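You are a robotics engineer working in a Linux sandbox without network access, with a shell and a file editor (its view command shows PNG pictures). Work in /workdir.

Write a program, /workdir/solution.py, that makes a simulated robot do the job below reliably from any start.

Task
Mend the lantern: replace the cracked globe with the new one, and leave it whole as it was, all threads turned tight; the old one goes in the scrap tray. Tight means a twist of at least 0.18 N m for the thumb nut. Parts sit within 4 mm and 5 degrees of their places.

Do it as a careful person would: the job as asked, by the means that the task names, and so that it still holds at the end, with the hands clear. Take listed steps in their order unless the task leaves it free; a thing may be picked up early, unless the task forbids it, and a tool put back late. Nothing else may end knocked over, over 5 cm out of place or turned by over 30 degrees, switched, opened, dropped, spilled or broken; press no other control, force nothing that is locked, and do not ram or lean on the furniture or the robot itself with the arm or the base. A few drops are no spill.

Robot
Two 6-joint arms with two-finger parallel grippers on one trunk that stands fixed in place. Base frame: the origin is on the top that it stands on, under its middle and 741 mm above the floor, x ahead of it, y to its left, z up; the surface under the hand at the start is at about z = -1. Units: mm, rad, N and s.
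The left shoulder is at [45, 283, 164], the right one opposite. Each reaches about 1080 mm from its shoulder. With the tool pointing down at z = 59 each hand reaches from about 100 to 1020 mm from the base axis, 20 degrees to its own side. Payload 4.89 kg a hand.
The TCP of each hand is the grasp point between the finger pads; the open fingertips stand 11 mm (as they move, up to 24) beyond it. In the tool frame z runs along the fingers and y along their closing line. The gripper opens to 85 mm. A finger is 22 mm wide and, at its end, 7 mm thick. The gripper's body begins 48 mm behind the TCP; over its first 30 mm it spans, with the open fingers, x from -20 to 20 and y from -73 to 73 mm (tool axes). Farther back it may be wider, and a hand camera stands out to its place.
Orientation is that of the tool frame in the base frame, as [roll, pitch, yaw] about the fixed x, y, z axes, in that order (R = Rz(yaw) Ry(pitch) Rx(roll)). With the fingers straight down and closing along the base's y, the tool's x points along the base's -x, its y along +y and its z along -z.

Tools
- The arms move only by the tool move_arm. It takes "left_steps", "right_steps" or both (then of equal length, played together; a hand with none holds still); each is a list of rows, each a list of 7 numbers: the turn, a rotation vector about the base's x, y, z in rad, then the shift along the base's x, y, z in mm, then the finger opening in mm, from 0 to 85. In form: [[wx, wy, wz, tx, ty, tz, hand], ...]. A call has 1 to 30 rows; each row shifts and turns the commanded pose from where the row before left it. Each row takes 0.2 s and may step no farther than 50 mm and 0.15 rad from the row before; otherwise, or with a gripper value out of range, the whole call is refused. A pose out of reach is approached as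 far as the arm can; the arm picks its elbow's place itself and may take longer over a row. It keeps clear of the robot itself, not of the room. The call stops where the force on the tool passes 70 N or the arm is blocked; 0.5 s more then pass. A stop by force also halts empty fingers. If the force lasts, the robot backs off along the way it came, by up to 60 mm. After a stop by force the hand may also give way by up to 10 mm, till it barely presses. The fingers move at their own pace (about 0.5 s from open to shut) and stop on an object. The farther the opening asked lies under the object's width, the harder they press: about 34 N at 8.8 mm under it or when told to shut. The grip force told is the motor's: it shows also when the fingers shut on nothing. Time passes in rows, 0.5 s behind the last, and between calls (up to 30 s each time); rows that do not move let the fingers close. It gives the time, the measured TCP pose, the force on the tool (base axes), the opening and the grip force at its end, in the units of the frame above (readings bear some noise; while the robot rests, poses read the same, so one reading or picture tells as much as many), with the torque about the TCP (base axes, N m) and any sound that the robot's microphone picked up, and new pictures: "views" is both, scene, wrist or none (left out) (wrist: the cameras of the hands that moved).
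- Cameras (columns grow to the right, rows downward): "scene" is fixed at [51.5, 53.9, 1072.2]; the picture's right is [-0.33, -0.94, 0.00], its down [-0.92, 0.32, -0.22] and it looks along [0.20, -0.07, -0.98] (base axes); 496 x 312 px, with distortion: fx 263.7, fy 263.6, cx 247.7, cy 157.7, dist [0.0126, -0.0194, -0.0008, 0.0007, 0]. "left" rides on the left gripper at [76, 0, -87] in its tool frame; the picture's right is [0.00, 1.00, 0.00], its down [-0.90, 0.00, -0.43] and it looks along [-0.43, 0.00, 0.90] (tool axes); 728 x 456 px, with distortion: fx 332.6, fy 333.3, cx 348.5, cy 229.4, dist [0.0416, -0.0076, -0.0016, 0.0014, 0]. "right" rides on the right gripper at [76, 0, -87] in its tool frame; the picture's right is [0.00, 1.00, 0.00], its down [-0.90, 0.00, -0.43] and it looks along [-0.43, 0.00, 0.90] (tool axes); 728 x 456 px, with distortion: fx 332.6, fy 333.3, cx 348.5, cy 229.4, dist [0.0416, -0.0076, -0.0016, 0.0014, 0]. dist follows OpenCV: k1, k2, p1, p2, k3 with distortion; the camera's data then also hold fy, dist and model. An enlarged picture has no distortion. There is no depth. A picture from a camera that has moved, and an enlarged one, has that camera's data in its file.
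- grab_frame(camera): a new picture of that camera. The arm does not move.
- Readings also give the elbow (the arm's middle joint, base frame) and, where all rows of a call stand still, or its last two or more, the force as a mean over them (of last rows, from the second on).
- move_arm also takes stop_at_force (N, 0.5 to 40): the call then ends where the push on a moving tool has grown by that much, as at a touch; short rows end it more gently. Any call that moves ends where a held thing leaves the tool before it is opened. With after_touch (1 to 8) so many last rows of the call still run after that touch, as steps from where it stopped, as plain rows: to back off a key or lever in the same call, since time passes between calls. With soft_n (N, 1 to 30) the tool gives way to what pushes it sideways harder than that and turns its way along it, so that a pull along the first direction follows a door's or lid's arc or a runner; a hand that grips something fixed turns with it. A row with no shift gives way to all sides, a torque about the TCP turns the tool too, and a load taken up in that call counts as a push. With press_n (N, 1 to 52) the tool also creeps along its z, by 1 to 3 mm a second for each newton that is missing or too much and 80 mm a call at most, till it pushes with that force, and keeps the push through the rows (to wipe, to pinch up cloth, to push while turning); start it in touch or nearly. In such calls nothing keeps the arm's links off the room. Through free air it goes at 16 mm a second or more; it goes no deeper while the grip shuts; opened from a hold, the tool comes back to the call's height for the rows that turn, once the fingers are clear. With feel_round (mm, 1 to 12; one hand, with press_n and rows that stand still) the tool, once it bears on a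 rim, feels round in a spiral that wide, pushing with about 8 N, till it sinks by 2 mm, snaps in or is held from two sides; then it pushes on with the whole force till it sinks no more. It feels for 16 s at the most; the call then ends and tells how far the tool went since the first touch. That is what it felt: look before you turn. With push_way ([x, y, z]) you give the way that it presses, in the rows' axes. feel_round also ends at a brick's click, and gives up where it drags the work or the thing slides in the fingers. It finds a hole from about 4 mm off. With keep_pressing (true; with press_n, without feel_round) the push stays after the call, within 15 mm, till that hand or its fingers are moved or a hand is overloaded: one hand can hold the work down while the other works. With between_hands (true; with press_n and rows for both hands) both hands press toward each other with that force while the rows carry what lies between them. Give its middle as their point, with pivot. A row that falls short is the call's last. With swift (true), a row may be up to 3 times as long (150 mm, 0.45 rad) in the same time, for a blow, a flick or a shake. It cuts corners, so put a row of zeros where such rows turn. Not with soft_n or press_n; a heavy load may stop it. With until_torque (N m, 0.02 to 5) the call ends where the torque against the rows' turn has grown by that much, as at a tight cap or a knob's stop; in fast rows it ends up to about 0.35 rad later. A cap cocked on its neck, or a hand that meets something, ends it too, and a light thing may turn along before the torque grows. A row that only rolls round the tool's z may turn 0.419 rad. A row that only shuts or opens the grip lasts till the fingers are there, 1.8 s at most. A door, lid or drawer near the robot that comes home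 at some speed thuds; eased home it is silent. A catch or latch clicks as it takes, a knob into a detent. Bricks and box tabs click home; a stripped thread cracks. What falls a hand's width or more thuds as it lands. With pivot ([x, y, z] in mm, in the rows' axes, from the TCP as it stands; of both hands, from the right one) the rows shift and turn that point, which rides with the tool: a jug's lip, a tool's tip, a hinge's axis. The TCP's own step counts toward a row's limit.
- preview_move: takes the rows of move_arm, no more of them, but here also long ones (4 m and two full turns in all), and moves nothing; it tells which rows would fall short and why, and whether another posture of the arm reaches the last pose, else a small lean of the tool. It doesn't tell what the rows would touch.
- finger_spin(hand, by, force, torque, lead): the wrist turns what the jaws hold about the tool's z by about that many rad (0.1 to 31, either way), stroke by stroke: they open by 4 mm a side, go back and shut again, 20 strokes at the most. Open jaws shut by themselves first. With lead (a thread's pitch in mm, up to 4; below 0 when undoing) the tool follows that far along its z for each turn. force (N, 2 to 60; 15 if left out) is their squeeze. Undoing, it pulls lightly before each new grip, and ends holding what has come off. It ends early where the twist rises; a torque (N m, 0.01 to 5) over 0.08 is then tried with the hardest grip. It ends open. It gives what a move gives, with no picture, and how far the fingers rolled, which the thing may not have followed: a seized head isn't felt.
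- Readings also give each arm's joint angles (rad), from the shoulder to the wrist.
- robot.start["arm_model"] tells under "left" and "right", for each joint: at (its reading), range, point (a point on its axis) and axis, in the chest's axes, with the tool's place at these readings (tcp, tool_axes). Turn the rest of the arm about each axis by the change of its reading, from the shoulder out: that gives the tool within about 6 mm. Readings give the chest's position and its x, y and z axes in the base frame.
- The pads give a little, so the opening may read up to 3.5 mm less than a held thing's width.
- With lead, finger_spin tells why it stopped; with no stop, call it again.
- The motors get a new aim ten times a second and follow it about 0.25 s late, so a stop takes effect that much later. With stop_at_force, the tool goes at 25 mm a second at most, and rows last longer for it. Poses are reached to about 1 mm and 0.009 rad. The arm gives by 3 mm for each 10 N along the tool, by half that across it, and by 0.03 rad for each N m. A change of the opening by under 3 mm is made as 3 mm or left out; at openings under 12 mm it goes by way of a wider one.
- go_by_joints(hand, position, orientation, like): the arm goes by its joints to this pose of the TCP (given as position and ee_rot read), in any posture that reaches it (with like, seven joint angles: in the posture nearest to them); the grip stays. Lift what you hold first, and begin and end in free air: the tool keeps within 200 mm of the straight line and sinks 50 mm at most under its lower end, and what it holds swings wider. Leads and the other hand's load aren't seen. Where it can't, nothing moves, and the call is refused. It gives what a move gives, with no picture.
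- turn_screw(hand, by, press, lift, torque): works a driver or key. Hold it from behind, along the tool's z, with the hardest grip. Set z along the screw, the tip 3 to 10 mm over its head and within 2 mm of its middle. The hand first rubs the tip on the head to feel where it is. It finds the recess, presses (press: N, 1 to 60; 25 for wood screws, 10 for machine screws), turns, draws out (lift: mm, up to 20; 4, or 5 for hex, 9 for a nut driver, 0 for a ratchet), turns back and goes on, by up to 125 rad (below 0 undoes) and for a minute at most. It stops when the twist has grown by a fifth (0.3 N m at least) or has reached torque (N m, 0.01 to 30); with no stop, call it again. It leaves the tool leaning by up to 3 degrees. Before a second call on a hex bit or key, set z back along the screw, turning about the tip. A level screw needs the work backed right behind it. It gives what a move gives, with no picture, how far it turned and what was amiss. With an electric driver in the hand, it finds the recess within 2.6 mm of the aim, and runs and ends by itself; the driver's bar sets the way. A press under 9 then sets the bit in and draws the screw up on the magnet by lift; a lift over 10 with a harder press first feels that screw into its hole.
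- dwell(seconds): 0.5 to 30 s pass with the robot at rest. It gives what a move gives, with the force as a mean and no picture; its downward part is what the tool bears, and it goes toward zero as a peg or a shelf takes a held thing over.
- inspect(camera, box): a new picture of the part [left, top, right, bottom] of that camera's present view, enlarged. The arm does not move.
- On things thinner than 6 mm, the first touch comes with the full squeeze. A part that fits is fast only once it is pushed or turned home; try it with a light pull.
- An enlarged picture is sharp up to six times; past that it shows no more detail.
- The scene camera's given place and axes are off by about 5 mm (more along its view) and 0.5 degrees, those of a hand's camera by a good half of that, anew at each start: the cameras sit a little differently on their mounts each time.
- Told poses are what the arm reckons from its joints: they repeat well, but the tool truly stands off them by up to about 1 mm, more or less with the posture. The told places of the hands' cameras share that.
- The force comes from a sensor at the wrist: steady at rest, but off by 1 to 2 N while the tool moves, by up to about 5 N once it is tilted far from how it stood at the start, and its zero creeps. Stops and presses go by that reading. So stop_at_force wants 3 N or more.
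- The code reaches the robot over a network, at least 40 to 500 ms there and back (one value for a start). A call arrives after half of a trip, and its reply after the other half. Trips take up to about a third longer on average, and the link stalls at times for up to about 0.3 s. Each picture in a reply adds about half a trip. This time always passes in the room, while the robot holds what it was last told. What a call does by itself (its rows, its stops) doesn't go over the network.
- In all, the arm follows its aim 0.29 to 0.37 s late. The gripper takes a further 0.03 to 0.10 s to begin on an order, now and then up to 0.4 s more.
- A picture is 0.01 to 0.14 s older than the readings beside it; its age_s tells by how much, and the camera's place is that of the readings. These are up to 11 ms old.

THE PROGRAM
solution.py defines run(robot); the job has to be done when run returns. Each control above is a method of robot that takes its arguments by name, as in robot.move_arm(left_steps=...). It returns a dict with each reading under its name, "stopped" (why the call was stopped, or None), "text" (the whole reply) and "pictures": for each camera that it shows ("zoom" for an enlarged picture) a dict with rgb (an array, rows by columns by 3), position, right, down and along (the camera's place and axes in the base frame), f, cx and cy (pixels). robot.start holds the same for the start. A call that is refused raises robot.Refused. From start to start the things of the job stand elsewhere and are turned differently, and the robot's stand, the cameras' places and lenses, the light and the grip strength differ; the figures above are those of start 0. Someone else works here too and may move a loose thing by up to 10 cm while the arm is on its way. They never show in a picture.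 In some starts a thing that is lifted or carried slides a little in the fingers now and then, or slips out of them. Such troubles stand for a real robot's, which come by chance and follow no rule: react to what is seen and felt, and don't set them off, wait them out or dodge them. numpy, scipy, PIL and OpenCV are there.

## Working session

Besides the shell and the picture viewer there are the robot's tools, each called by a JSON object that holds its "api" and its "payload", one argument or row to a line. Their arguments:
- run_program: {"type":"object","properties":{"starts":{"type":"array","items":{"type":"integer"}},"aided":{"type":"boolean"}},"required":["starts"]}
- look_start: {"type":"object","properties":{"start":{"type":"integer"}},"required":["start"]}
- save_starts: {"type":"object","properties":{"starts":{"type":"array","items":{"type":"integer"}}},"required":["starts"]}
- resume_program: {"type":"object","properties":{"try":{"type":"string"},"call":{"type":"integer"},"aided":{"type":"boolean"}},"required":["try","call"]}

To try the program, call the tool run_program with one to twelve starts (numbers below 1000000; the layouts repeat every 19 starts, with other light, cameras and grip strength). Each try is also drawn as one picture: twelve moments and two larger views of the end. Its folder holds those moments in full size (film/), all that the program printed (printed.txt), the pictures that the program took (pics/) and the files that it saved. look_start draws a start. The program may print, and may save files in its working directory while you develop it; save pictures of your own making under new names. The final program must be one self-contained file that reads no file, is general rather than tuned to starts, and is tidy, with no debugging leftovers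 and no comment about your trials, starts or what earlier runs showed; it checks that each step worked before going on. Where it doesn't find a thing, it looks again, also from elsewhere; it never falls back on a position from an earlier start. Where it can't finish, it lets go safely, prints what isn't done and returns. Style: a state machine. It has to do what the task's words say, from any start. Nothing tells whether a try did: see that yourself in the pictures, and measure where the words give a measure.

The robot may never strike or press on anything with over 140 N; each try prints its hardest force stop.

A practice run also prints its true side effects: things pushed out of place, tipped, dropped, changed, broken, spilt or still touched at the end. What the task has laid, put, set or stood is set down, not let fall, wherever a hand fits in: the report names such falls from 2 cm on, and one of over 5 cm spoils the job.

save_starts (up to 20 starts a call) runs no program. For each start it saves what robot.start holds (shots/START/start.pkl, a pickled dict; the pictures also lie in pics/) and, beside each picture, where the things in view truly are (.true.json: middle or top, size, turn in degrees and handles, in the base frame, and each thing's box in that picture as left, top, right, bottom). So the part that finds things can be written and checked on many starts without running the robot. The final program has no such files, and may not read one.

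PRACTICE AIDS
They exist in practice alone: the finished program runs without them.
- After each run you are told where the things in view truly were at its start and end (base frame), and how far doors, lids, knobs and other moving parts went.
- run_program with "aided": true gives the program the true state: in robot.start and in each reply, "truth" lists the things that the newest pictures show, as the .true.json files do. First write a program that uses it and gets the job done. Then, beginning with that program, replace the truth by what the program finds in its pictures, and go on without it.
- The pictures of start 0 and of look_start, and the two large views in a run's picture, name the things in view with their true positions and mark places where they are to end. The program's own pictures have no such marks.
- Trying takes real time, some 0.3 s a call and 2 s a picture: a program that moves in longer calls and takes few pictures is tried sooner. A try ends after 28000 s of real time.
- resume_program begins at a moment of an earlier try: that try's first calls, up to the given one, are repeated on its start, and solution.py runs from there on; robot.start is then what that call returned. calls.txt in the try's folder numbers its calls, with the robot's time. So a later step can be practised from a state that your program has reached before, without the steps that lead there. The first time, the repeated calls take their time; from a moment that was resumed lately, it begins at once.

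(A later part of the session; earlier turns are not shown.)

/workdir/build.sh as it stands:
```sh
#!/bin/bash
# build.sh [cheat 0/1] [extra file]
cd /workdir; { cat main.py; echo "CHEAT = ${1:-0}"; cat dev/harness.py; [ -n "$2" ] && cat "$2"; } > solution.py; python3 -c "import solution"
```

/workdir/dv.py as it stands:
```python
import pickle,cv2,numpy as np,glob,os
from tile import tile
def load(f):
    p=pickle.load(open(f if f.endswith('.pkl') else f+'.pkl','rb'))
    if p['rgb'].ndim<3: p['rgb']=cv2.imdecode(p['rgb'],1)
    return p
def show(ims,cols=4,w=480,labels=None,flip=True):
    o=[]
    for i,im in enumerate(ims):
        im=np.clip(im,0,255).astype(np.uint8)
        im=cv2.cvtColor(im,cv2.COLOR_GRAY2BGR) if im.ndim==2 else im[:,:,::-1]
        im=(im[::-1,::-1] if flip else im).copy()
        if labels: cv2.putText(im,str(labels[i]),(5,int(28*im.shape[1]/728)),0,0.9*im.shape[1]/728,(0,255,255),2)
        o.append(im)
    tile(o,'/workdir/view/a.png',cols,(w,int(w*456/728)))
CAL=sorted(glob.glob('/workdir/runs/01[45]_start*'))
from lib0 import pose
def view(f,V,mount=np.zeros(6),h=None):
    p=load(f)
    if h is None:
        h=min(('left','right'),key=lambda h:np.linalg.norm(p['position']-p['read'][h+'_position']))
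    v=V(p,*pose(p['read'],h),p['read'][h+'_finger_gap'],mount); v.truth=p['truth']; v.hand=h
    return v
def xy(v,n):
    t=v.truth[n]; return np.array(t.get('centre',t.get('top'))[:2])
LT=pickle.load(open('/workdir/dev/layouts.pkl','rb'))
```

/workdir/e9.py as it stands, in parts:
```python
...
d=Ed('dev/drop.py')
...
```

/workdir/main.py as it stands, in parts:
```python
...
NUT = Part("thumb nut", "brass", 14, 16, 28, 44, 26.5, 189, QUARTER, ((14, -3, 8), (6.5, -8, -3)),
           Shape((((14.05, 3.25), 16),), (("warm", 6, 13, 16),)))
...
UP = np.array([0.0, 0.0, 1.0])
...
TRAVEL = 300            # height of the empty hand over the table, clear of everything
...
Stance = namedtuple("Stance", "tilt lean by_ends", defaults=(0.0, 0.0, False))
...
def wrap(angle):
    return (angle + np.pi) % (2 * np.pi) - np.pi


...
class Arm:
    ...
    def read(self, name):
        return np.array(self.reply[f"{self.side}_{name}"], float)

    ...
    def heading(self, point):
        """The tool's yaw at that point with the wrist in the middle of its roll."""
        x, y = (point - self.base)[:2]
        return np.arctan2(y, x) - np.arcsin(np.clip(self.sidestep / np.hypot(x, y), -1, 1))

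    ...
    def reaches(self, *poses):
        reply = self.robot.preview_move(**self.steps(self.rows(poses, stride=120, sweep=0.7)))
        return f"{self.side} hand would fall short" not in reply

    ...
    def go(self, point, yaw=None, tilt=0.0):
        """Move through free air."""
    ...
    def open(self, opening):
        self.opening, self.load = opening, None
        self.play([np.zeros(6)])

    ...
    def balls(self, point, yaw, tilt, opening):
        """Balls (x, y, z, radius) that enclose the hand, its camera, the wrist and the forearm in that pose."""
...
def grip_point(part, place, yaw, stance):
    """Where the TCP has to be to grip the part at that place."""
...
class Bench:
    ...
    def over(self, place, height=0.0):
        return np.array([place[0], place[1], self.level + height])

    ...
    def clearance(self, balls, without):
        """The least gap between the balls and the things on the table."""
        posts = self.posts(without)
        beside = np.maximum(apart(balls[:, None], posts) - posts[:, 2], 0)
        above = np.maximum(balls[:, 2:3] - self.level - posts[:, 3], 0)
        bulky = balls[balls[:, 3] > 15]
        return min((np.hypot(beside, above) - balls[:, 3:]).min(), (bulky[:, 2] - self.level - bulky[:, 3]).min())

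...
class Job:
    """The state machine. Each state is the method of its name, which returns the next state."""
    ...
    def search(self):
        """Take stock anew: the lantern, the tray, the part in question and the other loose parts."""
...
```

View /workdir/runs/025_start10/film.png

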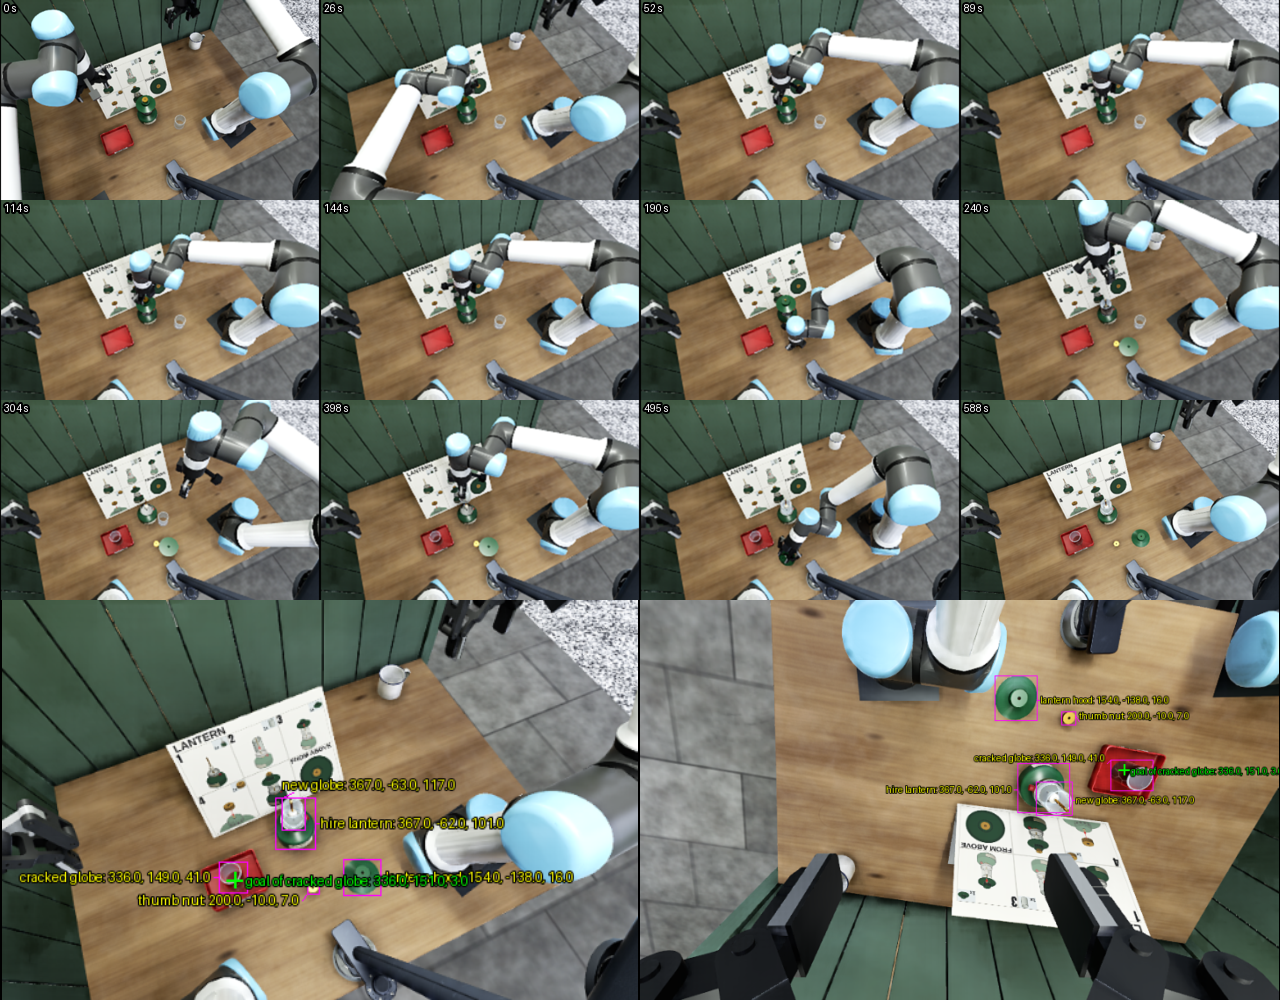

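```bash
cd /workdir && awk '/STATE tip/{f=1} f' runs/025_start10/log.txt | cut -c1-190 | head -70
```

```text
STATE tip hood TABLE right #299 412s
    #300 414s r 6  [121.5, -91.7, 113.3] j0.00 F [0.7, -0.1, 0.4] T 0.04 g 0.0 28.1  
    #301 419s r 16 {'stop_at_force': 4} [121.6, -91.4, 58.7] j0.00 F [0.5, -0.1, 0.4] T 0.02 g 0.0 28.3  
    #302 420s r 15 {'stop_at_force': 3} [120.5, -93.1, 56.5] j0.00 F [0.9, -0.5, 0.9] T 0.0 g 0.0 28.1 ): the force on the tool changed by as muc 
    #303 423s r 9  [119.8, -93.5, 298.5] j0.00 F [0.5, -0.7, 0.2] T -0.01 g 0.0 28.2  
    #304 424s r 1  [120.0, -93.2, 298.6] j0.00 F [0.9, -0.4, 0.4] T -0.01 g 85.2 0.0  
  LOC v077 tip hood score 0.17 support 0.94 NONE [151.9 -37.6  -1.3] err [ 2.9 12.4 -0.3]
  LOC v077 tip lantern score 0.83 support 1.00  [148.6 -50.8  -1.2] err [-218.4   11.2   -0.7]
STATE decide hood TABLE right #305 424s
STATE approach hood LANTERN right #305 424s
    #308 426s r 3  [148.8, -51.0, 298.7] j0.00 F [0.8, -0.6, -0.1] T 0.0 g 85.2 0.1  
  LOC v078 approach hood score 0.17 support 0.96 NONE [152.7 -39.8  -1.3] err [ 3.7 10.2 -0.3]
  LOC v078 approach lantern score 0.93 support 1.00  [148.7 -50.8  -1.3] err [-218.3   11.2   -0.8]
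STATE tip hood TABLE right #309 426s
    #310 429s r 6  [121.7, -90.7, 113.4] j0.00 F [0.5, -0.5, 0.5] T 0.01 g 0.0 26.8  
    #311 433s r 16 {'stop_at_force': 4} [122.0, -90.1, 58.8] j0.00 F [0.7, -0.4, 0.7] T 0.01 g 0.0 27.5  
   MOVED lantern hood [149. -50.  16.] [143. -63.  26.] 132
    #312 437s r 15 {'stop_at_force': 3} [112.0, -107.0, 28.5] j-0.00 F [1.0, -0.3, 0.9] T 0.0 g 0.0 27.3  
    #313 440s r 10  [110.7, -106.9, 298.8] j-0.00 F [0.7, -0.3, 0.1] T 0.01 g 0.0 27.3  
    #314 441s r 1  [110.7, -106.9, 298.6] j0.00 F [0.4, -0.3, -0.3] T 0.0 g 85.2 0.1  
  LOC v079 tip hood score 0.28 support 0.93 NONE [141.8 -57.5  -1.3] err [ -1.2   5.5 -10.3]
  LOC v079 tip lantern score 0.44 support 0.83 NONE [139.2 -70.2  -1.3] err [-227.8   -8.2   -0.8]
  TOPPLED v079 hood reach 40 score 0.73 yaw 61 err [ 0.1 -0.3] tilt (132, -164.0)
STATE decide hood TABLE right #315 441s
STATE approach hood LANTERN right #315 441s
    #318 443s r 3  [143.8, -63.7, 298.3] j-0.09 F [0.6, -0.3, 0.3] T 0.0 g 85.2 0.1  
  LOC v080 approach hood score 0.18 support 0.97 NONE [139.8 -57.1  -1.3] err [ -3.2   5.9 -10.3]
  LOC v080 approach lantern score 0.38 support 0.93 NONE [136.4 -74.3  -1.3] err [-230.6  -12.3   -0.8]
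  TOPPLED v080 hood reach 40 score 0.72 yaw 60 err [ 0.1 -0.3] tilt (132, -164.0)
STATE grasp hood TABLE right #319 443s
    #320 446s r 9  [153.0, -45.7, 299.2] j-0.03 F [3.2, 1.7, 1.8] T -0.21 g 62.0 0.1  
    #321 448s r 6  [153.0, -46.1, 113.4] j-0.03 F [3.6, 2.2, 2.6] T -0.24 g 62.0 0.0  
   MOVED lantern hood [143. -63.  26.] [136. -76.  26.] 132
    #322 454s r 18 {'stop_at_force': 6} [153.3, -46.0, 25.1] j-0.03 F [3.2, 2.8, 2.7] T -0.14 g 62.0 0.1  
    #323 456s r 2  [153.3, -45.9, 24.2] j-0.03 F [3.8, 2.5, 2.7] T -0.23 g 62.0 0.1  
    #324 457s r 1  [153.3, -45.8, 24.3] j-0.03 F [3.2, 2.4, 2.8] T -0.19 g 41.2 34.4  
STATE lift hood TABLE right #324 457s
    #325 459s r 3 {'stop_at_force': 7} [153.2, -45.9, 40.1] j-0.03 F [3.5, 2.6, 1.4] T -0.22 g 41.2 34.7  
    #326 461s r 8  [153.3, -46.0, 272.9] j-0.03 F [3.6, 2.4, 1.6] T -0.23 g 41.2 34.9  
STATE turn_up hood TABLE right #326 461s
STATE carry hood TABLE right #326 461s
    preview: right hand would fall short: row 6 (row 6: the arm would meet the robot's body; short by 63.0 mm and 0.0 rad; another posture of t
    preview: right hand would fall short: row 6 (row 6: the arm would meet the robot's body; short by 47.0 mm and 0.0 rad; another posture of t
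    preview: right hand would fall short: row 6 (row 6: the arm would meet the robot's body; short by 78.0 mm and 0.0 rad; another posture of t
    #331 465s r 14  [319.9, -248.0, 272.5] j-1.96 F [-0.5, -1.3, -1.5] T 0.0 g 41.2 34.1  
STATE set_down hood TABLE right #331 465s
    #332 467s r 5  [319.9, -248.3, 155.9] j-1.96 F [0.1, -1.3, -0.3] T 0.04 g 41.2 35.4  
    #333 472s r 18 {'stop_at_force': 4} [319.9, -248.3, 79.8] j-1.96 F [0.3, -2.1, 0.0] T 0.03 g 41.2 34.2 ): the force on the tool changed by as muc 
  LOC v081 set_down hood score 0.11 support 0.92 NONE [ 320.6 -249.6   19.4] err [ 0.6  0.4 -8.6]
  EXC Setback('something is in the way under the hood')
STATE recover hood TABLE right #334 472s
    #335 474s r 7  [319.0, -248.0, 271.5] j-1.96 F [-0.2, -1.9, -1.5] T 0.01 g 41.2 34.6  
STATE carry hood TABLE right #335 474s
    preview: right hand would fall short: row 5 (row 5: the arm would meet the robot's body; short by 58.0 mm and 0.0 rad; another posture of t
    preview: right hand would fall short: row 5 (row 5: the arm would meet the robot's body; short by 49.0 mm and 0.0 rad; no clear posture rea
    preview: right hand would fall short: row 5 (row 5: the arm would meet the robot's body; short by 79.0 mm and 0.0 rad; another posture of t
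    #340 477s r 7  [228.9, -99.4, 271.9] j-1.52 F [1.0, -0.7, -0.6] T 0.08 g 41.2 34.4  
STATE set_down hood TABLE right #340 477s
    #341 478s r 5  [229.5, -99.7, 155.2] j-1.52 F [0.9, -0.7, -0.7] T 0.06 g 41.2 34.6  
    #342 483s r 18 {'stop_at_force': 4} [229.8, -99.0, 79.7] j-1.52 F [0.3, -0.9, 0.4] T 0.0 g 41.2 34.1 ): the force on the tool changed by as muc 
  LOC v082 set_down hood score 0.12 support 0.92 NONE [226.8 -97.9  17.3] err [-3.2  2.1 -9.7]
  EXC Setback('something is in the way under the hood')
STATE recover hood TABLE right #343 483s
    #344 486s r 7  [229.1, -99.8, 271.6] j-1.52 F [1.1, -0.9, -0.6] T 0.07 g 41.2 34.4  
STATE carry hood TABLE right #344 486s
    #346 488s r 8  [169.5, 80.8, 271.2] j-0.78 F [0.8, -1.0, 0.2] T 0.05 g 41.2 34.6  
STATE set_down hood TABLE right #346 488s
    #347 490s r 5  [169.2, 80.5, 154.8] j-0.78 F [0.6, -0.7, 0.6] T 0.03 g 41.2 33.9  
    #348 495s r 18 {'stop_at_force': 4} [169.7, 80.5, 79.7] j-0.78 F [0.7, -0.7, 1.0] T 0.05 g 41.2 34.5 d): the force on the tool changed by as mu 
  LOC v083 set_down hood score 0.08 support 0.90 NONE [170.8  72.7  19.1] err [ 0.8 -6.3 -7.9]
```

```bash
cd /workdir && awk '/INJECT hood/{f=1} f' runs/025_start6/log.txt | grep -v preview | cut -c1-170 | grep -v "^    #" | head -90
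```

```text
  INJECT hood over -0.15 [186.  -30.3 316. ]
   MOVED scrap tray inside [293. 153.  -3.] [296. 159.  -3.] None
   MOVED scrap tray [293. 153.   8.] [296. 159.   8.] 0
  EXC Slipped('the hood slipped out of the fingers')
STATE recover hood LANTERN right #276 404s
STATE search hood LANTERN right #278 407s
  LOST ('lantern hood', [219.0, 55.0, 11.0], 178)
   MOVED cracked globe [293. 154.  35.] [295. 158.  35.] 0
  LOC v066 search lantern score 0.72 support 0.97  [152.4 -79.8  -6.7] err [ 0.4  0.2 -0.2]
  LOC v066 search rod score 0.71 support 0.92  [152.2 -79.9  -6.6] err [ 0.2  0.1 -0.1]
  LOC v067 search hood score 0.09 support 0.74 NONE [140.4 -91.8 149.5] err [ -78.6 -146.8  155.5]
  LOC v069 search thumb nut score 0.34 support 0.69 NONE [  99.3 -135.6   -6.6] err [12.3 -1.6 -5.6]
  TOPPLED v069 thumb nut reach 25 score 0.80 yaw 54 err [-0.2  0.3] tilt (90, 144.0)
  LOC v070 search cracked globe score 0.63 support 1.00  [294.6 157.5  -2.6] err [-0.4 -0.5 -0.1]
  LOC v071 search hood score 0.04 support 0.58 NONE [171.4 -49.   -6.6] err [ -47.6 -104.    -0.6]
  LOC v071 search lantern score 0.08 support 0.67 NONE [206.5  -5.6  -6.6] err [54.5 74.4 -0.1]
  TOPPLED v071 hood reach 25 score 0.05 yaw 176 err [-48.2 -98.9] tilt (178, 58.0)
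  LOC v073 search hood score 0.20 support 0.67 NONE [227.6  65.3  -6.6] err [ 8.6 10.3 -0.6]
  LOC v073 search lantern score 0.89 support 1.00  [218.5  54.8  -6.4] err [ 66.5 134.8   0.1]
STATE decide hood LANTERN right #299 422s
STATE approach hood LANTERN right #299 422s
  LOC v074 approach hood score 0.17 support 0.72 NONE [243.9  76.2  -6.6] err [24.9 21.2 -0.6]
  LOC v074 approach lantern score 0.94 support 1.00  [218.7  55.9  -6.6] err [ 66.7 135.9  -0.1]
STATE tip hood TABLE right #303 427s
   MOVED lantern hood [219.  55.  11.] [205.  60.  20.] 132
  LOC v075 tip hood score 0.17 support 0.79 NONE [201.6  43.5  -6.6] err [ -0.4 -15.5  -9.6]
  LOC v075 tip lantern score 0.38 support 0.83 NONE [192.6  66.6  -6.6] err [ 40.6 146.6  -0.1]
  TOPPLED v075 hood reach 40 score 0.66 yaw -38 err [0.6 0.4] tilt (132, 43.0)
STATE decide hood TABLE right #309 441s
STATE approach hood LANTERN right #309 441s
STATE search hood LANTERN left #310 445s
  LOST ('lantern hood', [202.0, 59.0, 20.0], 132)
  LOC v077 search lantern score 0.75 support 1.00  [152.2 -79.4  -6.7] err [ 0.2  0.6 -0.2]
  LOC v077 search rod score 0.78 support 0.93  [152.3 -79.4  -6.6] err [ 0.3  0.6 -0.1]
  LOC v079 search thumb nut score 0.30 support 0.78 NONE [  89.9 -129.5   -6.6] err [ 2.9  4.5 -5.6]
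  TOPPLED v079 thumb nut reach 25 score 0.84 yaw 55 err [-0.5  0.3] tilt (90, 144.0)
  LOC v080 search cracked globe score 0.71 support 1.00  [295.7 157.9  -2.5] err [-0.3 -0.1 -0. ]
  LOC v081 search hood score 0.13 support 0.72 NONE [201.4  51.6  -6.6] err [-0.6 -7.4 -9.6]
  LOC v081 search lantern score 0.34 support 0.92 NONE [191.8  67.1  -6.6] err [ 39.8 147.1  -0.1]
  TOPPLED v081 hood reach 25 score 0.66 yaw -39 err [-0.  -0.3] tilt (132, 43.0)
STATE decide hood LANTERN left #326 460s
STATE approach hood LANTERN left #326 460s
STATE search hood LANTERN right #327 462s
  LOST ('lantern hood', [202.0, 59.0, 20.0], 132)
  LOC v083 search lantern score 0.74 support 0.98  [152.2 -79.6  -6.7] err [ 0.2  0.4 -0.2]
  LOC v083 search rod score 0.79 support 0.97  [152.1 -79.6  -6.6] err [ 0.1  0.4 -0.1]
  LOC v085 search thumb nut score 0.35 support 0.68 NONE [  99.  -136.2   -6.6] err [12.  -2.2 -5.6]
  TOPPLED v085 thumb nut reach 25 score 0.80 yaw 54 err [-0.2 -0. ] tilt (90, 144.0)
  LOC v086 search cracked globe score 0.65 support 1.00  [295.5 157.8  -2.6] err [-0.5 -0.2 -0.1]
  LOC v087 search hood score 0.17 support 0.89 NONE [211.7  62.6  -6.6] err [ 9.7  3.6 -9.6]
  LOC v087 search lantern score 0.25 support 0.76 NONE [188.3  82.1  -6.6] err [ 36.3 162.1  -0.1]
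  TOPPLED v087 hood reach 25 score 0.72 yaw -39 err [ 0.6 -0.9] tilt (132, 43.0)
STATE decide hood LANTERN right #343 476s
STATE approach hood LANTERN right #343 476s
  LOC v088 approach hood score 0.18 support 0.74 NONE [193.7  59.1  -6.6] err [-8.3  0.1 -9.6]
  LOC v088 approach lantern score 0.34 support 0.85 NONE [192.1  67.1  -6.6] err [ 40.1 147.1  -0.1]
  TOPPLED v088 hood reach 40 score 0.70 yaw -38 err [0.6 0.1] tilt (132, 43.0)
STATE grasp hood TABLE right #347 480s
   MOVED lantern hood [202.  59.  20.] [191.  66.  20.] 132
   MOVED lantern hood [191.  66.  20.] [191.  69.  20.] 135
STATE lift hood TABLE right #352 494s
STATE turn_up hood TABLE right #354 498s
STATE carry hood TABLE right #354 498s
STATE set_down hood TABLE right #357 502s
  LOC v089 set_down hood score 0.09 support 0.83 NONE [ 275.4 -180.6   11.5] err [  1.4  -4.6 -11.5]
  EXC Setback('something is in the way under the hood')
STATE recover hood TABLE right #360 508s
STATE carry hood TABLE right #361 511s
STATE set_down hood TABLE right #363 513s
  LOC v090 set_down hood score 0.10 support 0.89 NONE [261.7   2.5  11.6] err [  1.7  -2.5 -11.4]
  EXC Setback('something is in the way under the hood')
STATE recover hood TABLE right #366 520s
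STATE carry hood TABLE right #367 522s
STATE set_down hood TABLE right #374 530s
  EXC Slipped('the hood slipped out of the fingers')
STATE recover hood TABLE right #376 535s
   MOVED lantern hood [197.  44.  16.] [196.  43.  10.] 0
STATE search hood TABLE right #379 540s
  LOST ('lantern hood', [196.0, 43.0, 10.0], 0)
  LOC v092 search lantern score 0.74 support 0.97  [152.2 -79.3  -6.7] err [ 0.2  0.7 -0.2]
  LOC v092 search rod score 0.81 support 0.96  [152.2 -79.5  -6.6] err [ 0.2  0.5 -0.1]
  LOC v094 search thumb nut score 0.36 support 0.68 NONE [  99.  -135.9   -6.6] err [12.  -1.9 -5.6]
  TOPPLED v094 thumb nut reach 25 score 0.77 yaw 55 err [-0.2 -0. ] tilt (90, 144.0)
  LOC v095 search cracked globe score 0.65 support 1.00  [295.4 157.9  -2.6] err [-0.6 -0.1 -0.1]
  LOC v096 search hood score 0.12 support 0.69 NONE [158.3  47.1  -6.6] err [-37.7   4.1   0.4]
  LOC v096 search lantern score 0.14 support 0.50 NONE [152.9  56.4  -6.6] err [  0.9 136.4  -0.1]
  TOPPLED v096 hood reach 25 score 0.21 yaw 108 err [-19.6  13. ] tilt (0, -2.0)
  LOC v098 search hood score 0.87 support 1.00  [196.1  43.3  -6.7] err [0.1 0.3 0.3]
STATE decide hood TABLE right #397 555s
STATE approach hood LANTERN right #397 555s
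```

```bash
cd /workdir && cat > st2.py <<'EOF'
import glob,re,sys
tot=0;hit=0
for f in sorted(glob.glob('runs/0*/log.txt')):
    L=open(f).read().split('\n'); tot+=1; any_=False
    st=None; inj=-99; t0=None
    for i,l in enumerate(L):
        if l.startswith('STATE'):
            st=l
            if ' lift ' in l: t0=float(l.split()[-1][:-1])
        if 'INJECT' in l: inj=i
        if 'EXC Slipped' in l and i-inj>8:
            mv=[x for x in L[:i] if x.startswith('    #')][-2:]
            ps=[re.search(r'\[[-\d., ]+\]',x).group(0) for x in mv]; ts=[x.split()[1] for x in mv]
            lost=[x for x in L[i:] if 'LOST' in x][:1]
            print(f[5:-8], st[6:40].split('#')[0], 'lift@',t0, ts, ps, lost and lost[0][7:]); any_=True
    hit+=any_
print(tot,hit)
EOF
python3 st2.py
```

```text
017_start14 set_down hood TABLE right  lift@ 252.0 ['262s', '264s'] ['[500.4, 260.5, 269.1]', '[500.1, 260.6, 126.6]'] []
017_start15 set_down thumb nut TABLE right  lift@ 206.0 ['216s', '218s'] ['[305.0, 320.7, 111.0]', '[304.6, 320.7, 69.4]'] []
017_start18 carry thumb nut TABLE right  lift@ 205.0 ['208s', '211s'] ['[247.6, -97.7, 254.3]', '[262.7, -177.8, 254.4]'] []
017_start18 lift cracked globe TRAY right  lift@ 526.0 ['528s', '529s'] ['[249.1, -97.3, 167.5]', '[249.0, -97.3, 262.0]'] []
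017_start2 lift thumb nut TABLE right  lift@ 184.0 ['185s', '186s'] ['[195.0, 63.0, 242.9]', '[194.7, 63.0, 261.5]'] []
017_start5 lift hood LANTERN right  lift@ 354.0 ['355s', '357s'] ['[395.9, 215.7, 49.2]', '[395.6, 215.8, 189.4]'] []
017_start9 lift new globe LANTERN right  lift@ 276.0 ['276s', '277s'] ['[390.8, 66.0, 69.5]', '[390.8, 66.6, 86.6]'] []
018_start18 lift new globe LANTERN right  lift@ 314.0 ['316s', '318s'] ['[281.8, -364.2, 87.3]', '[281.6, -364.2, 269.0]'] ('new globe', [208.0, -431.0, 22.0], 90)
018_start41 lift cracked globe TRAY right  lift@ 256.0 ['257s', '260s'] ['[164.4, -57.0, 168.5]', '[164.0, -57.2, 306.5]'] ('cracked globe', [165.0, -56.0, 112.0], 0)
018_start42 lift cracked globe TRAY right  lift@ 295.0 ['297s', '299s'] ['[273.3, -43.0, 167.4]', '[273.1, -43.2, 303.9]'] ('cracked globe', [273.0, -43.0, 111.0], 0)
018_start44 lift new globe LANTERN right  lift@ 280.0 ['282s', '284s'] ['[320.0, -58.3, 93.8]', '[320.5, -58.5, 276.1]'] ('new globe', [348.0, -152.0, 28.0], 90)
018_start7 lift cracked globe TABLE right  lift@ 634.0 ['635s', '636s'] ['[169.3, -39.3, 86.2]', '[169.6, -39.3, 102.6]'] ('cracked globe', [187.0, -39.0, 29.0], 0)
020_start41 carry thumb nut LANTERN right  lift@ 575.0 ['589s', '591s'] ['[112.6, -90.7, 253.3]', '[162.8, -57.9, 254.3]'] ('thumb nut', [263.0, 38.0, 2.0], 180)
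020_start41 set_down thumb nut TABLE right  lift@ 627.0 ['724s', '726s'] ['[295.8, 77.7, 253.8]', '[295.3, 77.6, 99.0]'] ('thumb nut', [312.0, 94.0, 2.0], 180)
020_start41 carry thumb nut LANTERN right  lift@ 756.0 ['760s', '762s'] ['[311.4, 93.5, 254.1]', '[271.5, 56.3, 253.8]'] ('thumb nut', [290.0, 73.0, 2.0], 180)
020_start41 set_down thumb nut TABLE right  lift@ 791.0 ['914s', '917s'] ['[422.2, -159.2, 253.4]', '[421.3, -159.1, 86.6]'] ('thumb nut', [439.0, -145.0, 2.0], 0)
020_start7 lift hood LANTERN right  lift@ 1121.0 ['1121s', '1123s'] ['[366.1, -339.9, 31.8]', '[366.6, -340.0, 49.9]'] ('lantern hood', [202.0, 98.0, 164.0], 0)
023_start2 lift new globe LANTERN right  lift@ 300.0 ['302s', '304s'] ['[96.1, -190.6, 94.0]', '[96.5, -190.5, 208.5]'] ('new globe', [40.0, -207.0, 28.0], 90)
023_start3 lift cracked globe TRAY right  lift@ 278.0 ['278s', '280s'] ['[431.5, 306.1, 70.2]', '[431.8, 305.8, 87.7]'] ('cracked globe', [411.0, 320.0, 29.0], 0)
023_start3 lift cracked globe TRAY left  lift@ 312.0 ['314s', '315s'] ['[411.1, 320.2, 86.0]', '[411.0, 320.2, 239.9]'] ('cracked globe', [432.0, 391.0, 20.0], 90)
025_start6 set_down hood TABLE right  lift@ 494.0 ['532s', '535s'] ['[154.4, 63.6, 150.0]', '[154.0, 63.4, 94.5]'] ('lantern hood', [196.0, 43.0, 10.0], 0)
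025_start6 lift hood LANTERN right  lift@ 569.0 ['569s', '571s'] ['[196.7, 44.0, 33.5]', '[196.6, 43.7, 51.1]'] ('lantern hood', [200.0, 38.0, 10.0], 0)
025_start8 lift thumb nut TABLE right  lift@ 658.0 ['660s', '661s'] ['[94.9, -157.1, 33.1]', '[95.2, -157.1, 162.6]'] ('thumb nut', [90.0, -169.0, 17.0], 180)
50 17
```

```bash
cd /workdir && awk '/INJECT thumb/{f=1} f' runs/025_start9/log.txt | grep -v preview | cut -c1-150 | grep -v "^    #" | head -30; cat crop.py; cat ovl.py
```

```text
  INJECT thumb nut over -0.15 [183.5 -13.8 249.5]
  EXC Slipped('the thumb nut slipped out of the fingers')
STATE recover thumb nut LANTERN right #282 440s
STATE search thumb nut LANTERN right #285 444s
  LOST ('thumb nut', [70.0, 20.0, -2.0], 0)
  LOC v065 search lantern score 0.84 support 1.00  [183.8 -14.2  -9.7] err [-0.2 -0.2 -0.2]
  LOC v065 search rod score 0.70 support 0.92  [183.3 -14.6  -9.6] err [-0.7 -0.6 -0.1]
  LOC v066 search thumb nut score 0.20 support 0.68 NONE [193.3 -16.8 195.9] err [123.3 -36.8 205.9]
  LOC v068 search cracked globe score 0.65 support 0.99  [340.4 231.5  -5.6] err [-0.6 -0.5 -0.1]
  LOC v069 search thumb nut score 0.05 support 0.67 NONE [172.9 -18.7  -9.6] err [102.9 -38.7   0.4]
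  TOPPLED v069 thumb nut reach 25 score 0.00 yaw 0 err [113.6 -33.9] tilt (0, 110.0)
  LOC v071 search thumb nut score 0.18 support 0.79 NONE [319.3 -31.6  -9.6] err [249.3 -51.6   0.4]
  TOPPLED v071 thumb nut reach 10 score 0.00 yaw 0 err [251.4 -49.5] tilt (0, 110.0)
  TOPPLED v070 thumb nut reach 260 score 0.28 yaw -150 err [9.3 2.3] tilt (0, 110.0)
  LOC v073 search thumb nut score 0.16 support 0.71 NONE [312.8 -22.7  -9.6] err [242.8 -42.7   0.4]
  TOPPLED v073 thumb nut reach 10 score 0.00 yaw 0 err [244.9 -45.6] tilt (0, 110.0)
  TOPPLED v072 thumb nut reach 260 score 0.32 yaw -119 err [4.2 3.6] tilt (0, 110.0)
  LOC v075 search thumb nut score 0.31 support 0.86 NONE [281.5 -34.5  -9.6] err [211.5 -54.5   0.4]
  TOPPLED v075 thumb nut reach 10 score 0.13 yaw -50 err [200.5 -49.6] tilt (0, 110.0)
  TOPPLED v074 thumb nut reach 260 score 0.28 yaw -139 err [170.5 -47.9] tilt (0, 110.0)
  LOC v077 search thumb nut score 0.16 support 0.67 NONE [ 29.6 -68.2  -9.6] err [-40.4 -88.2   0.4]
  TOPPLED v077 thumb nut reach 10 score 0.00 yaw 0 err [-48.4 -88.9] tilt (0, 110.0)
  TOPPLED v076 thumb nut reach 260 score 0.29 yaw -152 err [6.  1.1] tilt (0, 110.0)
  LOC v079 search thumb nut score 0.20 support 0.58 NONE [306.9  42.6  -9.6] err [236.9  22.6   0.4]
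  TOPPLED v079 thumb nut reach 10 score 0.00 yaw 0 err [236.6  21.6] tilt (0, 110.0)
  TOPPLED v078 thumb nut reach 260 score 0.36 yaw 28 err [178.  -17.5] tilt (0, 110.0)
  LOC v081 search thumb nut score 0.10 support 0.76 NONE [ 243.1 -408.6   -9.6] err [ 173.1 -428.6    0.4]
  TOPPLED v081 thumb nut reach 10 score 0.00 yaw 0 err [ 173.9 -421.7] tilt (0, 110.0)
  TOPPLED v080 thumb nut reach 260 score 0.20 yaw 130 err [-220.2 -372.5] tilt (0, 110.0)
  LOC v083 search thumb nut score 0.15 support 0.43 NONE [-97.4 350.7  -9.6] err [-167.4  330.7    0.4]
import sys,numpy as np,cv2
from ovl import *
NAME={"thumb nut": "thumb nut", "hood": "lantern hood", "cracked globe": "cracked globe", "new globe": "new globe"}
def crop(v,c3,r,n=260):
    c=v.project(c3); s=v.lens[0,0]*r/((c3-v.origin)@v.told_axes[2]); h=int(n*456/728)
    k=2*s/h; A=np.array([[k,0,c[0]-k*n/2],[0,k,c[1]-s]])
    return cv2.warpAffine(v.rgb,A,(n,h),flags=cv2.INTER_CUBIC|cv2.WARP_INVERSE_MAP).clip(0,255)
if __name__=='__main__':
    ims=[]
    for a in sys.argv[4:]:
        v=getv(path(a)); ims.append(crop(v,np.array(v.rec['truth'][NAME[sys.argv[1]]]['centre']),float(sys.argv[2]),400))
    show(ims,int(sys.argv[3]),400,sys.argv[4:])
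import sys,pickle,cv2,numpy as np,glob
import main as M
from dv import show
PARTS={p.name:p for p in(M.NUT,M.HOOD,M.OLD_GLOBE,M.NEW_GLOBE)}
def getv(f):
    r=pickle.load(open(f,'rb')); p=dict(r['args'][0]); p['rgb']=cv2.imdecode(p['rgb'],1)
    v=M.View(p,*r['args'][1:]); v.rec=r; v.tcp=r['args'][1]; return v
def path(a):
    run,n=a.split(':'); return glob.glob('/workdir/runs/*%s'%run)[-1]+'/v%03d.pkl'%int(n)
def draw(v,rings,place,col=(255,0,255),im=None):
    im=v.rgb.copy() if im is None else im
    for radii,h in rings:
        for r in radii:
            for a in np.arange(0,6.28,0.13 if r>5 else 0.5):
                u=v.project(place+r*M.ahead(a)+h*M.UP); cv2.circle(im,tuple(np.round(u).astype(int)),1,col,-1)
    return im
def shape_of(v,name):
    return PARTS[name].shape if name in PARTS else M.ROD_TIP if name=='rod' else M.lantern_shape([PARTS[n] for n in v.rec['stack'] if n!='thumb nut'])
if __name__=='__main__':
    ims=[]
    for a in sys.argv[3:]:
        v=getv(path(a)); im=v.rgb.copy()
        for name,guess,reach,ar,k,t in v.rec['calls']:
            sh=shape_of(v,name); p=M.locate(v,sh,guess,reach,*ar,**k); print(a,name,p,t)
            if p is not None: draw(v,sh.rings,p,im=im)
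        ims.append(im)
    show(ims,int(sys.argv[1]),int(sys.argv[2]),sys.argv[3:])
NAME={"thumb nut": "thumb nut", "hood": "lantern hood", "cracked globe": "cracked globe", "new globe": "new globe"}
def bench_of(r):
    b=M.Bench(); T=r['truth']; b.level=r['level']; b.lantern=b.over(T['hire lantern']['centre']); b.stack=[PARTS[n] for n in r['stack']]
    b.loose={p:b.over(T[NAME[n]]['centre']) for n,p in PARTS.items() if p not in b.stack}
    t=T['scrap tray inside']; b.tray=b.over(t['top']),np.radians(t['yaw'])
    t=T['lantern leaflet']; b.leaflet=b.over(t['centre']),np.radians(t['yaw']+90)
    return b
```

```bash
cd /workdir && python3 crop.py "thumb nut" 70 3 025_start9:70 025_start9:72 025_start9:74 025_start9:76 025_start9:78 025_start9:80
```

```text
(no output)
```

View /workdir/view/a.png

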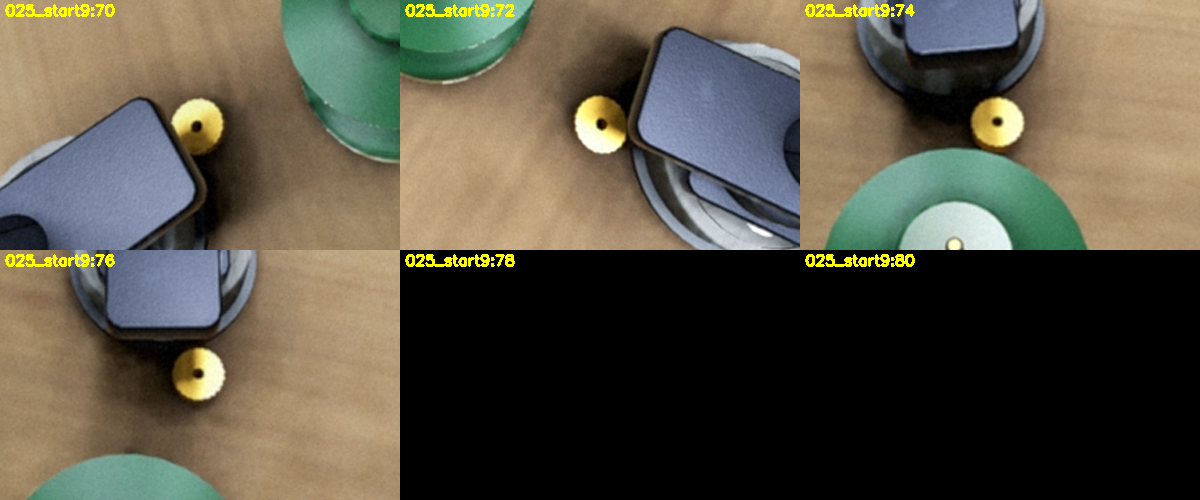

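```bash
cd /workdir && cat > dev/x1.py <<'EOF'
def run(robot):
    job = Job(robot); _JOB[0] = job; job.now = "x"
    for arm in job.arms: arm.go(arm.rest_point, 0, -0.1)
    b = job.bench; b.lantern = np.array([900., 0, 0]); b.tray = (np.array([900., 300, 0]), 0.)
    for xy in [(70, 20), (87, -134), (40, -207), (50, -70), (10, 100), (20, -300), (160, -400)]:
        place = b.over(xy)
        for arm in job.arms:
            print(xy, arm.side)
            for tilt in (-0.9, -0.6, -0.3, 0, 0.3, 0.6, 0.9):
                line = ""
                for yaw in np.arange(12) * np.pi / 6:
                    h = arm.heading(place); y = h + wrap(yaw - h)
                    p = grip_point(NUT, place, y, Stance(tilt))
                    room = b.clearance(arm.balls(p, y, tilt, 44), NUT)
                    ok = room > -25 and arm.reaches((b.over(p, TRAVEL), y, tilt), (p - 8 * UP, y, tilt))
                    line += " %s%3d" % ("*" if ok else " ", min(room, 99))
                print("  %4.1f" % tilt, line)
EOF
./build.sh 0 dev/x1.py && echo ok
```

```text
ok
```

{"api": "run_program", "payload": {
  "starts": [9],
  "aided": true
}}

```text
start 9: the program ran to its end; ended at 88 s after 752 calls; force stops 0; side effects: none; picture: runs/026_start9/film.png
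truly, at the start (base frame, mm): hire lantern middle [186.0, -14.0, 92.0], turned -118.0 degrees; new globe middle [391.0, 66.0, 28.0], turned 93.0 degrees; lantern hood middle [186.0, -14.0, 162.0], turned -118.0 degrees; thumb nut middle [186.0, -14.0, 187.0], turned -118.0 degrees; scrap tray inside top [339.0, 232.0, -6.0], turned -102.0 degrees; lantern leaflet middle [604.0, -70.0, 123.0], turned -100.0 degrees
truly, at the end (base frame, mm): hire lantern middle [186.0, -14.0, 92.0], turned -118.0 degrees; new globe middle [391.0, 66.0, 28.0], turned 93.0 degrees; lantern hood middle [186.0, -14.0, 162.0], turned -118.0 degrees; thumb nut middle [186.0, -14.0, 187.0], turned -118.0 degrees; cracked globe middle [186.0, -14.0, 108.0], turned -118.0 degrees; scrap tray inside top [339.0, 232.0, -6.0], turned -102.0 degrees
314  -46 * -5
(10, 100) right
  -0.9     9   22   24   24   20  -16  -43  -19  -42  -42  -37  -14
  -0.6     4 * 22   33   33   20  -22  -59  -16  -37  -45  -27  -12
  -0.3   -20 *-10    1    5   -5  -39  -60  -37  -29  -48  -14  -20
   0.0   -60  -60  -60  -60  -60  -60  -60  -60  -60  -60  -60  -60
   0.3   -60  -37  -32  -48  -32  -20  -20 *-10    1    5   -5  -39
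   0.6   -59  -16  -37  -45  -34  -12    4 * 22   33   33   20  -22
   0.9   -43  -19  -42  -42  -37  -14   -5   -5   -5   -5   -5  -16
(20, -300) left
  -0.9   -13    9  -19  -60  -50  -49  -19  -24  -25  -42  -42  -34
  -0.6   -13    4   21   -6   -1  -27    5  -10  -21  -42  -42  -27
  -0.3   -10   -1   17   14   14   18    2   -9  -10  -20  -22  -13
   0.0    -4   -6   -2   -7   -7   -6   -4   -6    4    6    6    6
   0.3     2   -9  -14  -32  -32  -26  -10   -1   17   32   31   21
   0.6     5  -10  -21  -42  -42  -27  -13    4   21   -6   -1  -27
   0.9   -19  -24  -25  -42  -42  -34  -13   -5  -19  -60  -50  -49
(20, -300) right
  -0.9   -13    9   21 * 24 * 24   23   14   -9  -99  -280  -139  -34
  -0.6   -13    4   21   32 * 33   23    9  -10  -235  -153  -42  -27
  -0.3   -10   -1   17   14   14   18    2  -88  -111  -78  -22  -13
   0.0   -50  -50  -50  -50  -50  -50  -50  -50  -50  -50  -50  -50
   0.3     2  -88  -111  -78  -32  -26  -10   -1   17   32   35   21
   0.6     9  -10  -235  -153  -42  -27  -13    4   21   32 * 33   23
   0.9    -5   -9  -99  -280  -139  -34  -13   -5   -5 * -5 * -5   -5
(160, -400) left
  -0.9    12    9   -2  -12  -20  -42  -42  -42  -42  -20   -8    0
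  -0.6    12    8   -2  -18  -20  -42  -42  -42  -42  -20  -12    0
  -0.3    11    8   -6  -20  -22  -35  -36  -36  -33  -20  -20   -1
   0.0   -17  -17  -19  -20  -20  -17  -17  -17  -19  -20  -20  -17
   0.3   -36  -36  -33  -20  -20   -1   11    8   -6  -20  -22  -35
   0.6   -42  -42  -42  -20  -12    0   12    8   -2  -18  -20  -42
   0.9   -42  -42  -42  -20   -8   -5   -5   -5   -5  -12  -20  -42
(160, -400) right
  -0.9    12    9   -2  -12  -20  -244  -282  -160  -42  -20   -8    0
  -0.6    12    8   -2  -18  -20  -209  -134  -42  -42  -20  -12    0
  -0.3    11    8   -6  -20  -112  -95  -59  -36  -33  -20  -57   -1
   0.0   -59  -59  -59  -59  -59  -59  -59  -59  -59  -59  -59  -59
   0.3   -59  -36  -33  -20  -57   -1   11    8   -6  -20  -112  -95
   0.6   -134  -42  -42  -20  -12    0   12    8   -2  -18  -20  -209
   0.9   -282  -160  -42  -20   -8   -5   -5   -5   -5  -12  -20  -244
```

```bash
cd /workdir && head -72 runs/026_start9/printed.txt
```

```text
(70, 20) left
  -0.9  * -6 * -5   -5  -49  -20  -33  -42  -44  -36  -20  -19  -13
  -0.6  * -9 * -6   -6  -11  -20  -39  -42  -42  -52  -30  -20  -13
  -0.3  *-17 *-13  -13  -20  -25  -34  -51  -53  -36  -36  -34  -25
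   0.0   -35  -35  -35  -35  -35  -35  -35  -35  -35  -35  -35  -35
   0.3   -51  -53  -36  -36  -34  -25 *-17 *-13  -13  -20  -25  -34
   0.6   -42  -42  -52  -30  -20  -13 * -9 * -6   -6  -11  -20  -39
   0.9   -42  -44  -36  -20  -19  -13 * -6 * -5   -5  -49  -20  -33
(70, 20) right
  -0.9  * -6 * -5   -5   -9  -20  -41  -42  -42  -36  -20  -19  -13
  -0.6  * -9 * -6   -6  -11  -20  -60  -42  -42  -42  -30  -20  -13
  -0.3  *-17 *-13  -13  -34  -60  -36  -51  -53  -36  -36  -34  -25
   0.0   -35  -35  -35  -35  -35  -35  -35  -35  -35  -35  -35  -35
   0.3   -51  -53  -36  -36  -34  -25 *-17 *-13  -13  -34  -60  -36
   0.6   -42  -42  -42  -30  -20  -13 * -9 * -6   -6  -11  -20  -60
   0.9   -42  -42  -36  -20  -19  -13 * -6 * -5   -5   -9  -20  -41
(87, -134) left
  -0.9  * 24 * 24 * 24  -30  -45  -34  -47   -2   24   20   24   24
  -0.6    33 * 33 * 33 *  4  -55  -35  -45   16   33   33   33   33
  -0.3    37 * 33 * 11 *-13  -42  -60  -42   -3   31   37   37   37
   0.0    -8 * -8   -8   -8   -8   -8   -8 * -8 * -8 * -8 * -8   -8
   0.3   -42   -3   31   37   37   37   37 * 33 * 11 *-18  -42  -60
   0.6   -45   16   33   33   33   33   33 * 33 * 33  -26  -55  -35
   0.9   -47   -5   -5   -5   -5   -5 * -5 * -5 * -5  -30  -45  -34
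(87, -134) right
  -0.9  * 24 * 24 * 24  -30  -45  -16 * 24  -18  -292  -141   24 * 24
  -0.6  * 33 * 33 * 33 *  4  -55    0 * 33   31   12  -11   33 * 33
  -0.3  * 37 * 37 * 37 * 30 *  9 * 24 * 37   37   37   37   37 * 37
   0.0  * 36 * 36 * 36 * 36 * 36 * 36 * 36 * 36   36 * 12 *  9 * 21
   0.3  * 37   37   37   37   37 * 37 * 37 * 37   35 *-18  -31 * -3
   0.6  * 33   31   12  -11   33 * 33 * 33 * 33   33  -26  -55  -10
   0.9  * -5  -18  -292  -141   -5   -5 * -5 * -5   -5  -30  -45  -16
(40, -207) left
  -0.9    24   24  -16  -48  -57  -60  -42    2   13  -24   -4   24
  -0.6    33   33    1  -48  -49  -34  -26   18   33   18   28   33
  -0.3    37   28   -8  -37  -32   -6   17   36   37   37   37   37
   0.0    32   32   32   32   32   32   32   32   32   32   32   32
   0.3    17   36   28   -5   11   37   37   28   -8  -37  -32   -6
   0.6   -26   18   19  -26   -1   33   33   33    1  -48  -49  -34
   0.9   -42   -5   -5  -34   -6   -5   -5   -5  -16  -48  -57  -60
(40, -207) right
  -0.9    24 * 24 * 24  -32   -4 * 24 * 24    3  -285  -144  -60   24
  -0.6    33 * 33 * 33 * -1 * 13 * 33   33   33  -253  -143    4   33
  -0.3    37 * 37 * 37 * 37 * 37 * 37   37   37   37  -17   37   37
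   0.0    36   36   36   32   36   36   36   36   36   36   36   36
   0.3    37   37   28  -17   11   37   37 * 37   37 * 22 * 29 * 37
   0.6    33   33  -253  -143   -1   33   33 * 33   33 * -1 * 13 * 33
   0.9  * -5   -5  -285  -144  -60   -5   -5   -5   -5  -32   -5 * -5
(50, -70) left
  -0.9     0  -20  -33  -42  -42  -42  -60  -39    5   14   21 * 10
  -0.6    -6  -20  -36  -42  -45  -42  -40  -27    5   14   21 * 10
  -0.3   -12  -18  -24  -30  -55  -37  -31  -48  -36  -16 * -2 *  2
   0.0   -41  -41  -41  -41  -41  -41  -41  -41  -41  -41  -41  -41
   0.3   -31  -48  -36  -16 * -1 *  5  -12  -18  -24  -30  -55  -37
   0.6   -40  -27    5   14   21 * 10   -6  -20  -36  -42  -45  -42
   0.9   -60  -39   -5   -5   -5 * -5   -5  -20  -33  -42  -42  -42
(50, -70) right
  -0.9     0  -20  -33  -42  -42  -42  -20  -12  -45  -295   21 * 10
  -0.6    -6  -20  -36  -48  -45  -42  -21  -16    5   14   21 * 10
  -0.3   -12  -18  -24  -30  -55  -37  -20  -19   -3 *  8 * -2 *  2
   0.0   -16  -19  -14 * -5 * -5 * -7  -16  -19  -14 * -7  -34  -16
   0.3   -20  -19   -3 * 13 * 20 *  5  -12  -18  -24  -30  -55  -37
   0.6   -21  -16    5   14   21 * 10   -6  -20  -36  -48  -45  -42
   0.9   -20  -12  -45  -295   -5 * -5   -5  -20  -33  -42  -42  -42
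(10, 100) left
  -0.9     9   22   24  -314  -46 * 19    0  -28  -53  -42  -37  -14
  -0.6     4   22   33   18   19 * 18   -3  -14  -37  -45  -27  -12
  -0.3    -1 * 16   16   12   18 *  9   -5   -6  -29  -48  -14   -8
   0.0    -5    4   -7  -26 * -7    0   -5    4 *  8 *  8 *  8    0
   0.3    -5   -6  -32  -48  -32   -8   -1 * 16   32   37   27 *  9
   0.6    -3  -14  -37  -45  -34  -12    4   22   33   18   19 * 18
   0.9    -5  -28  -53  -42  -37  -14   -5   -5   -5  -314  -46 * -5
```

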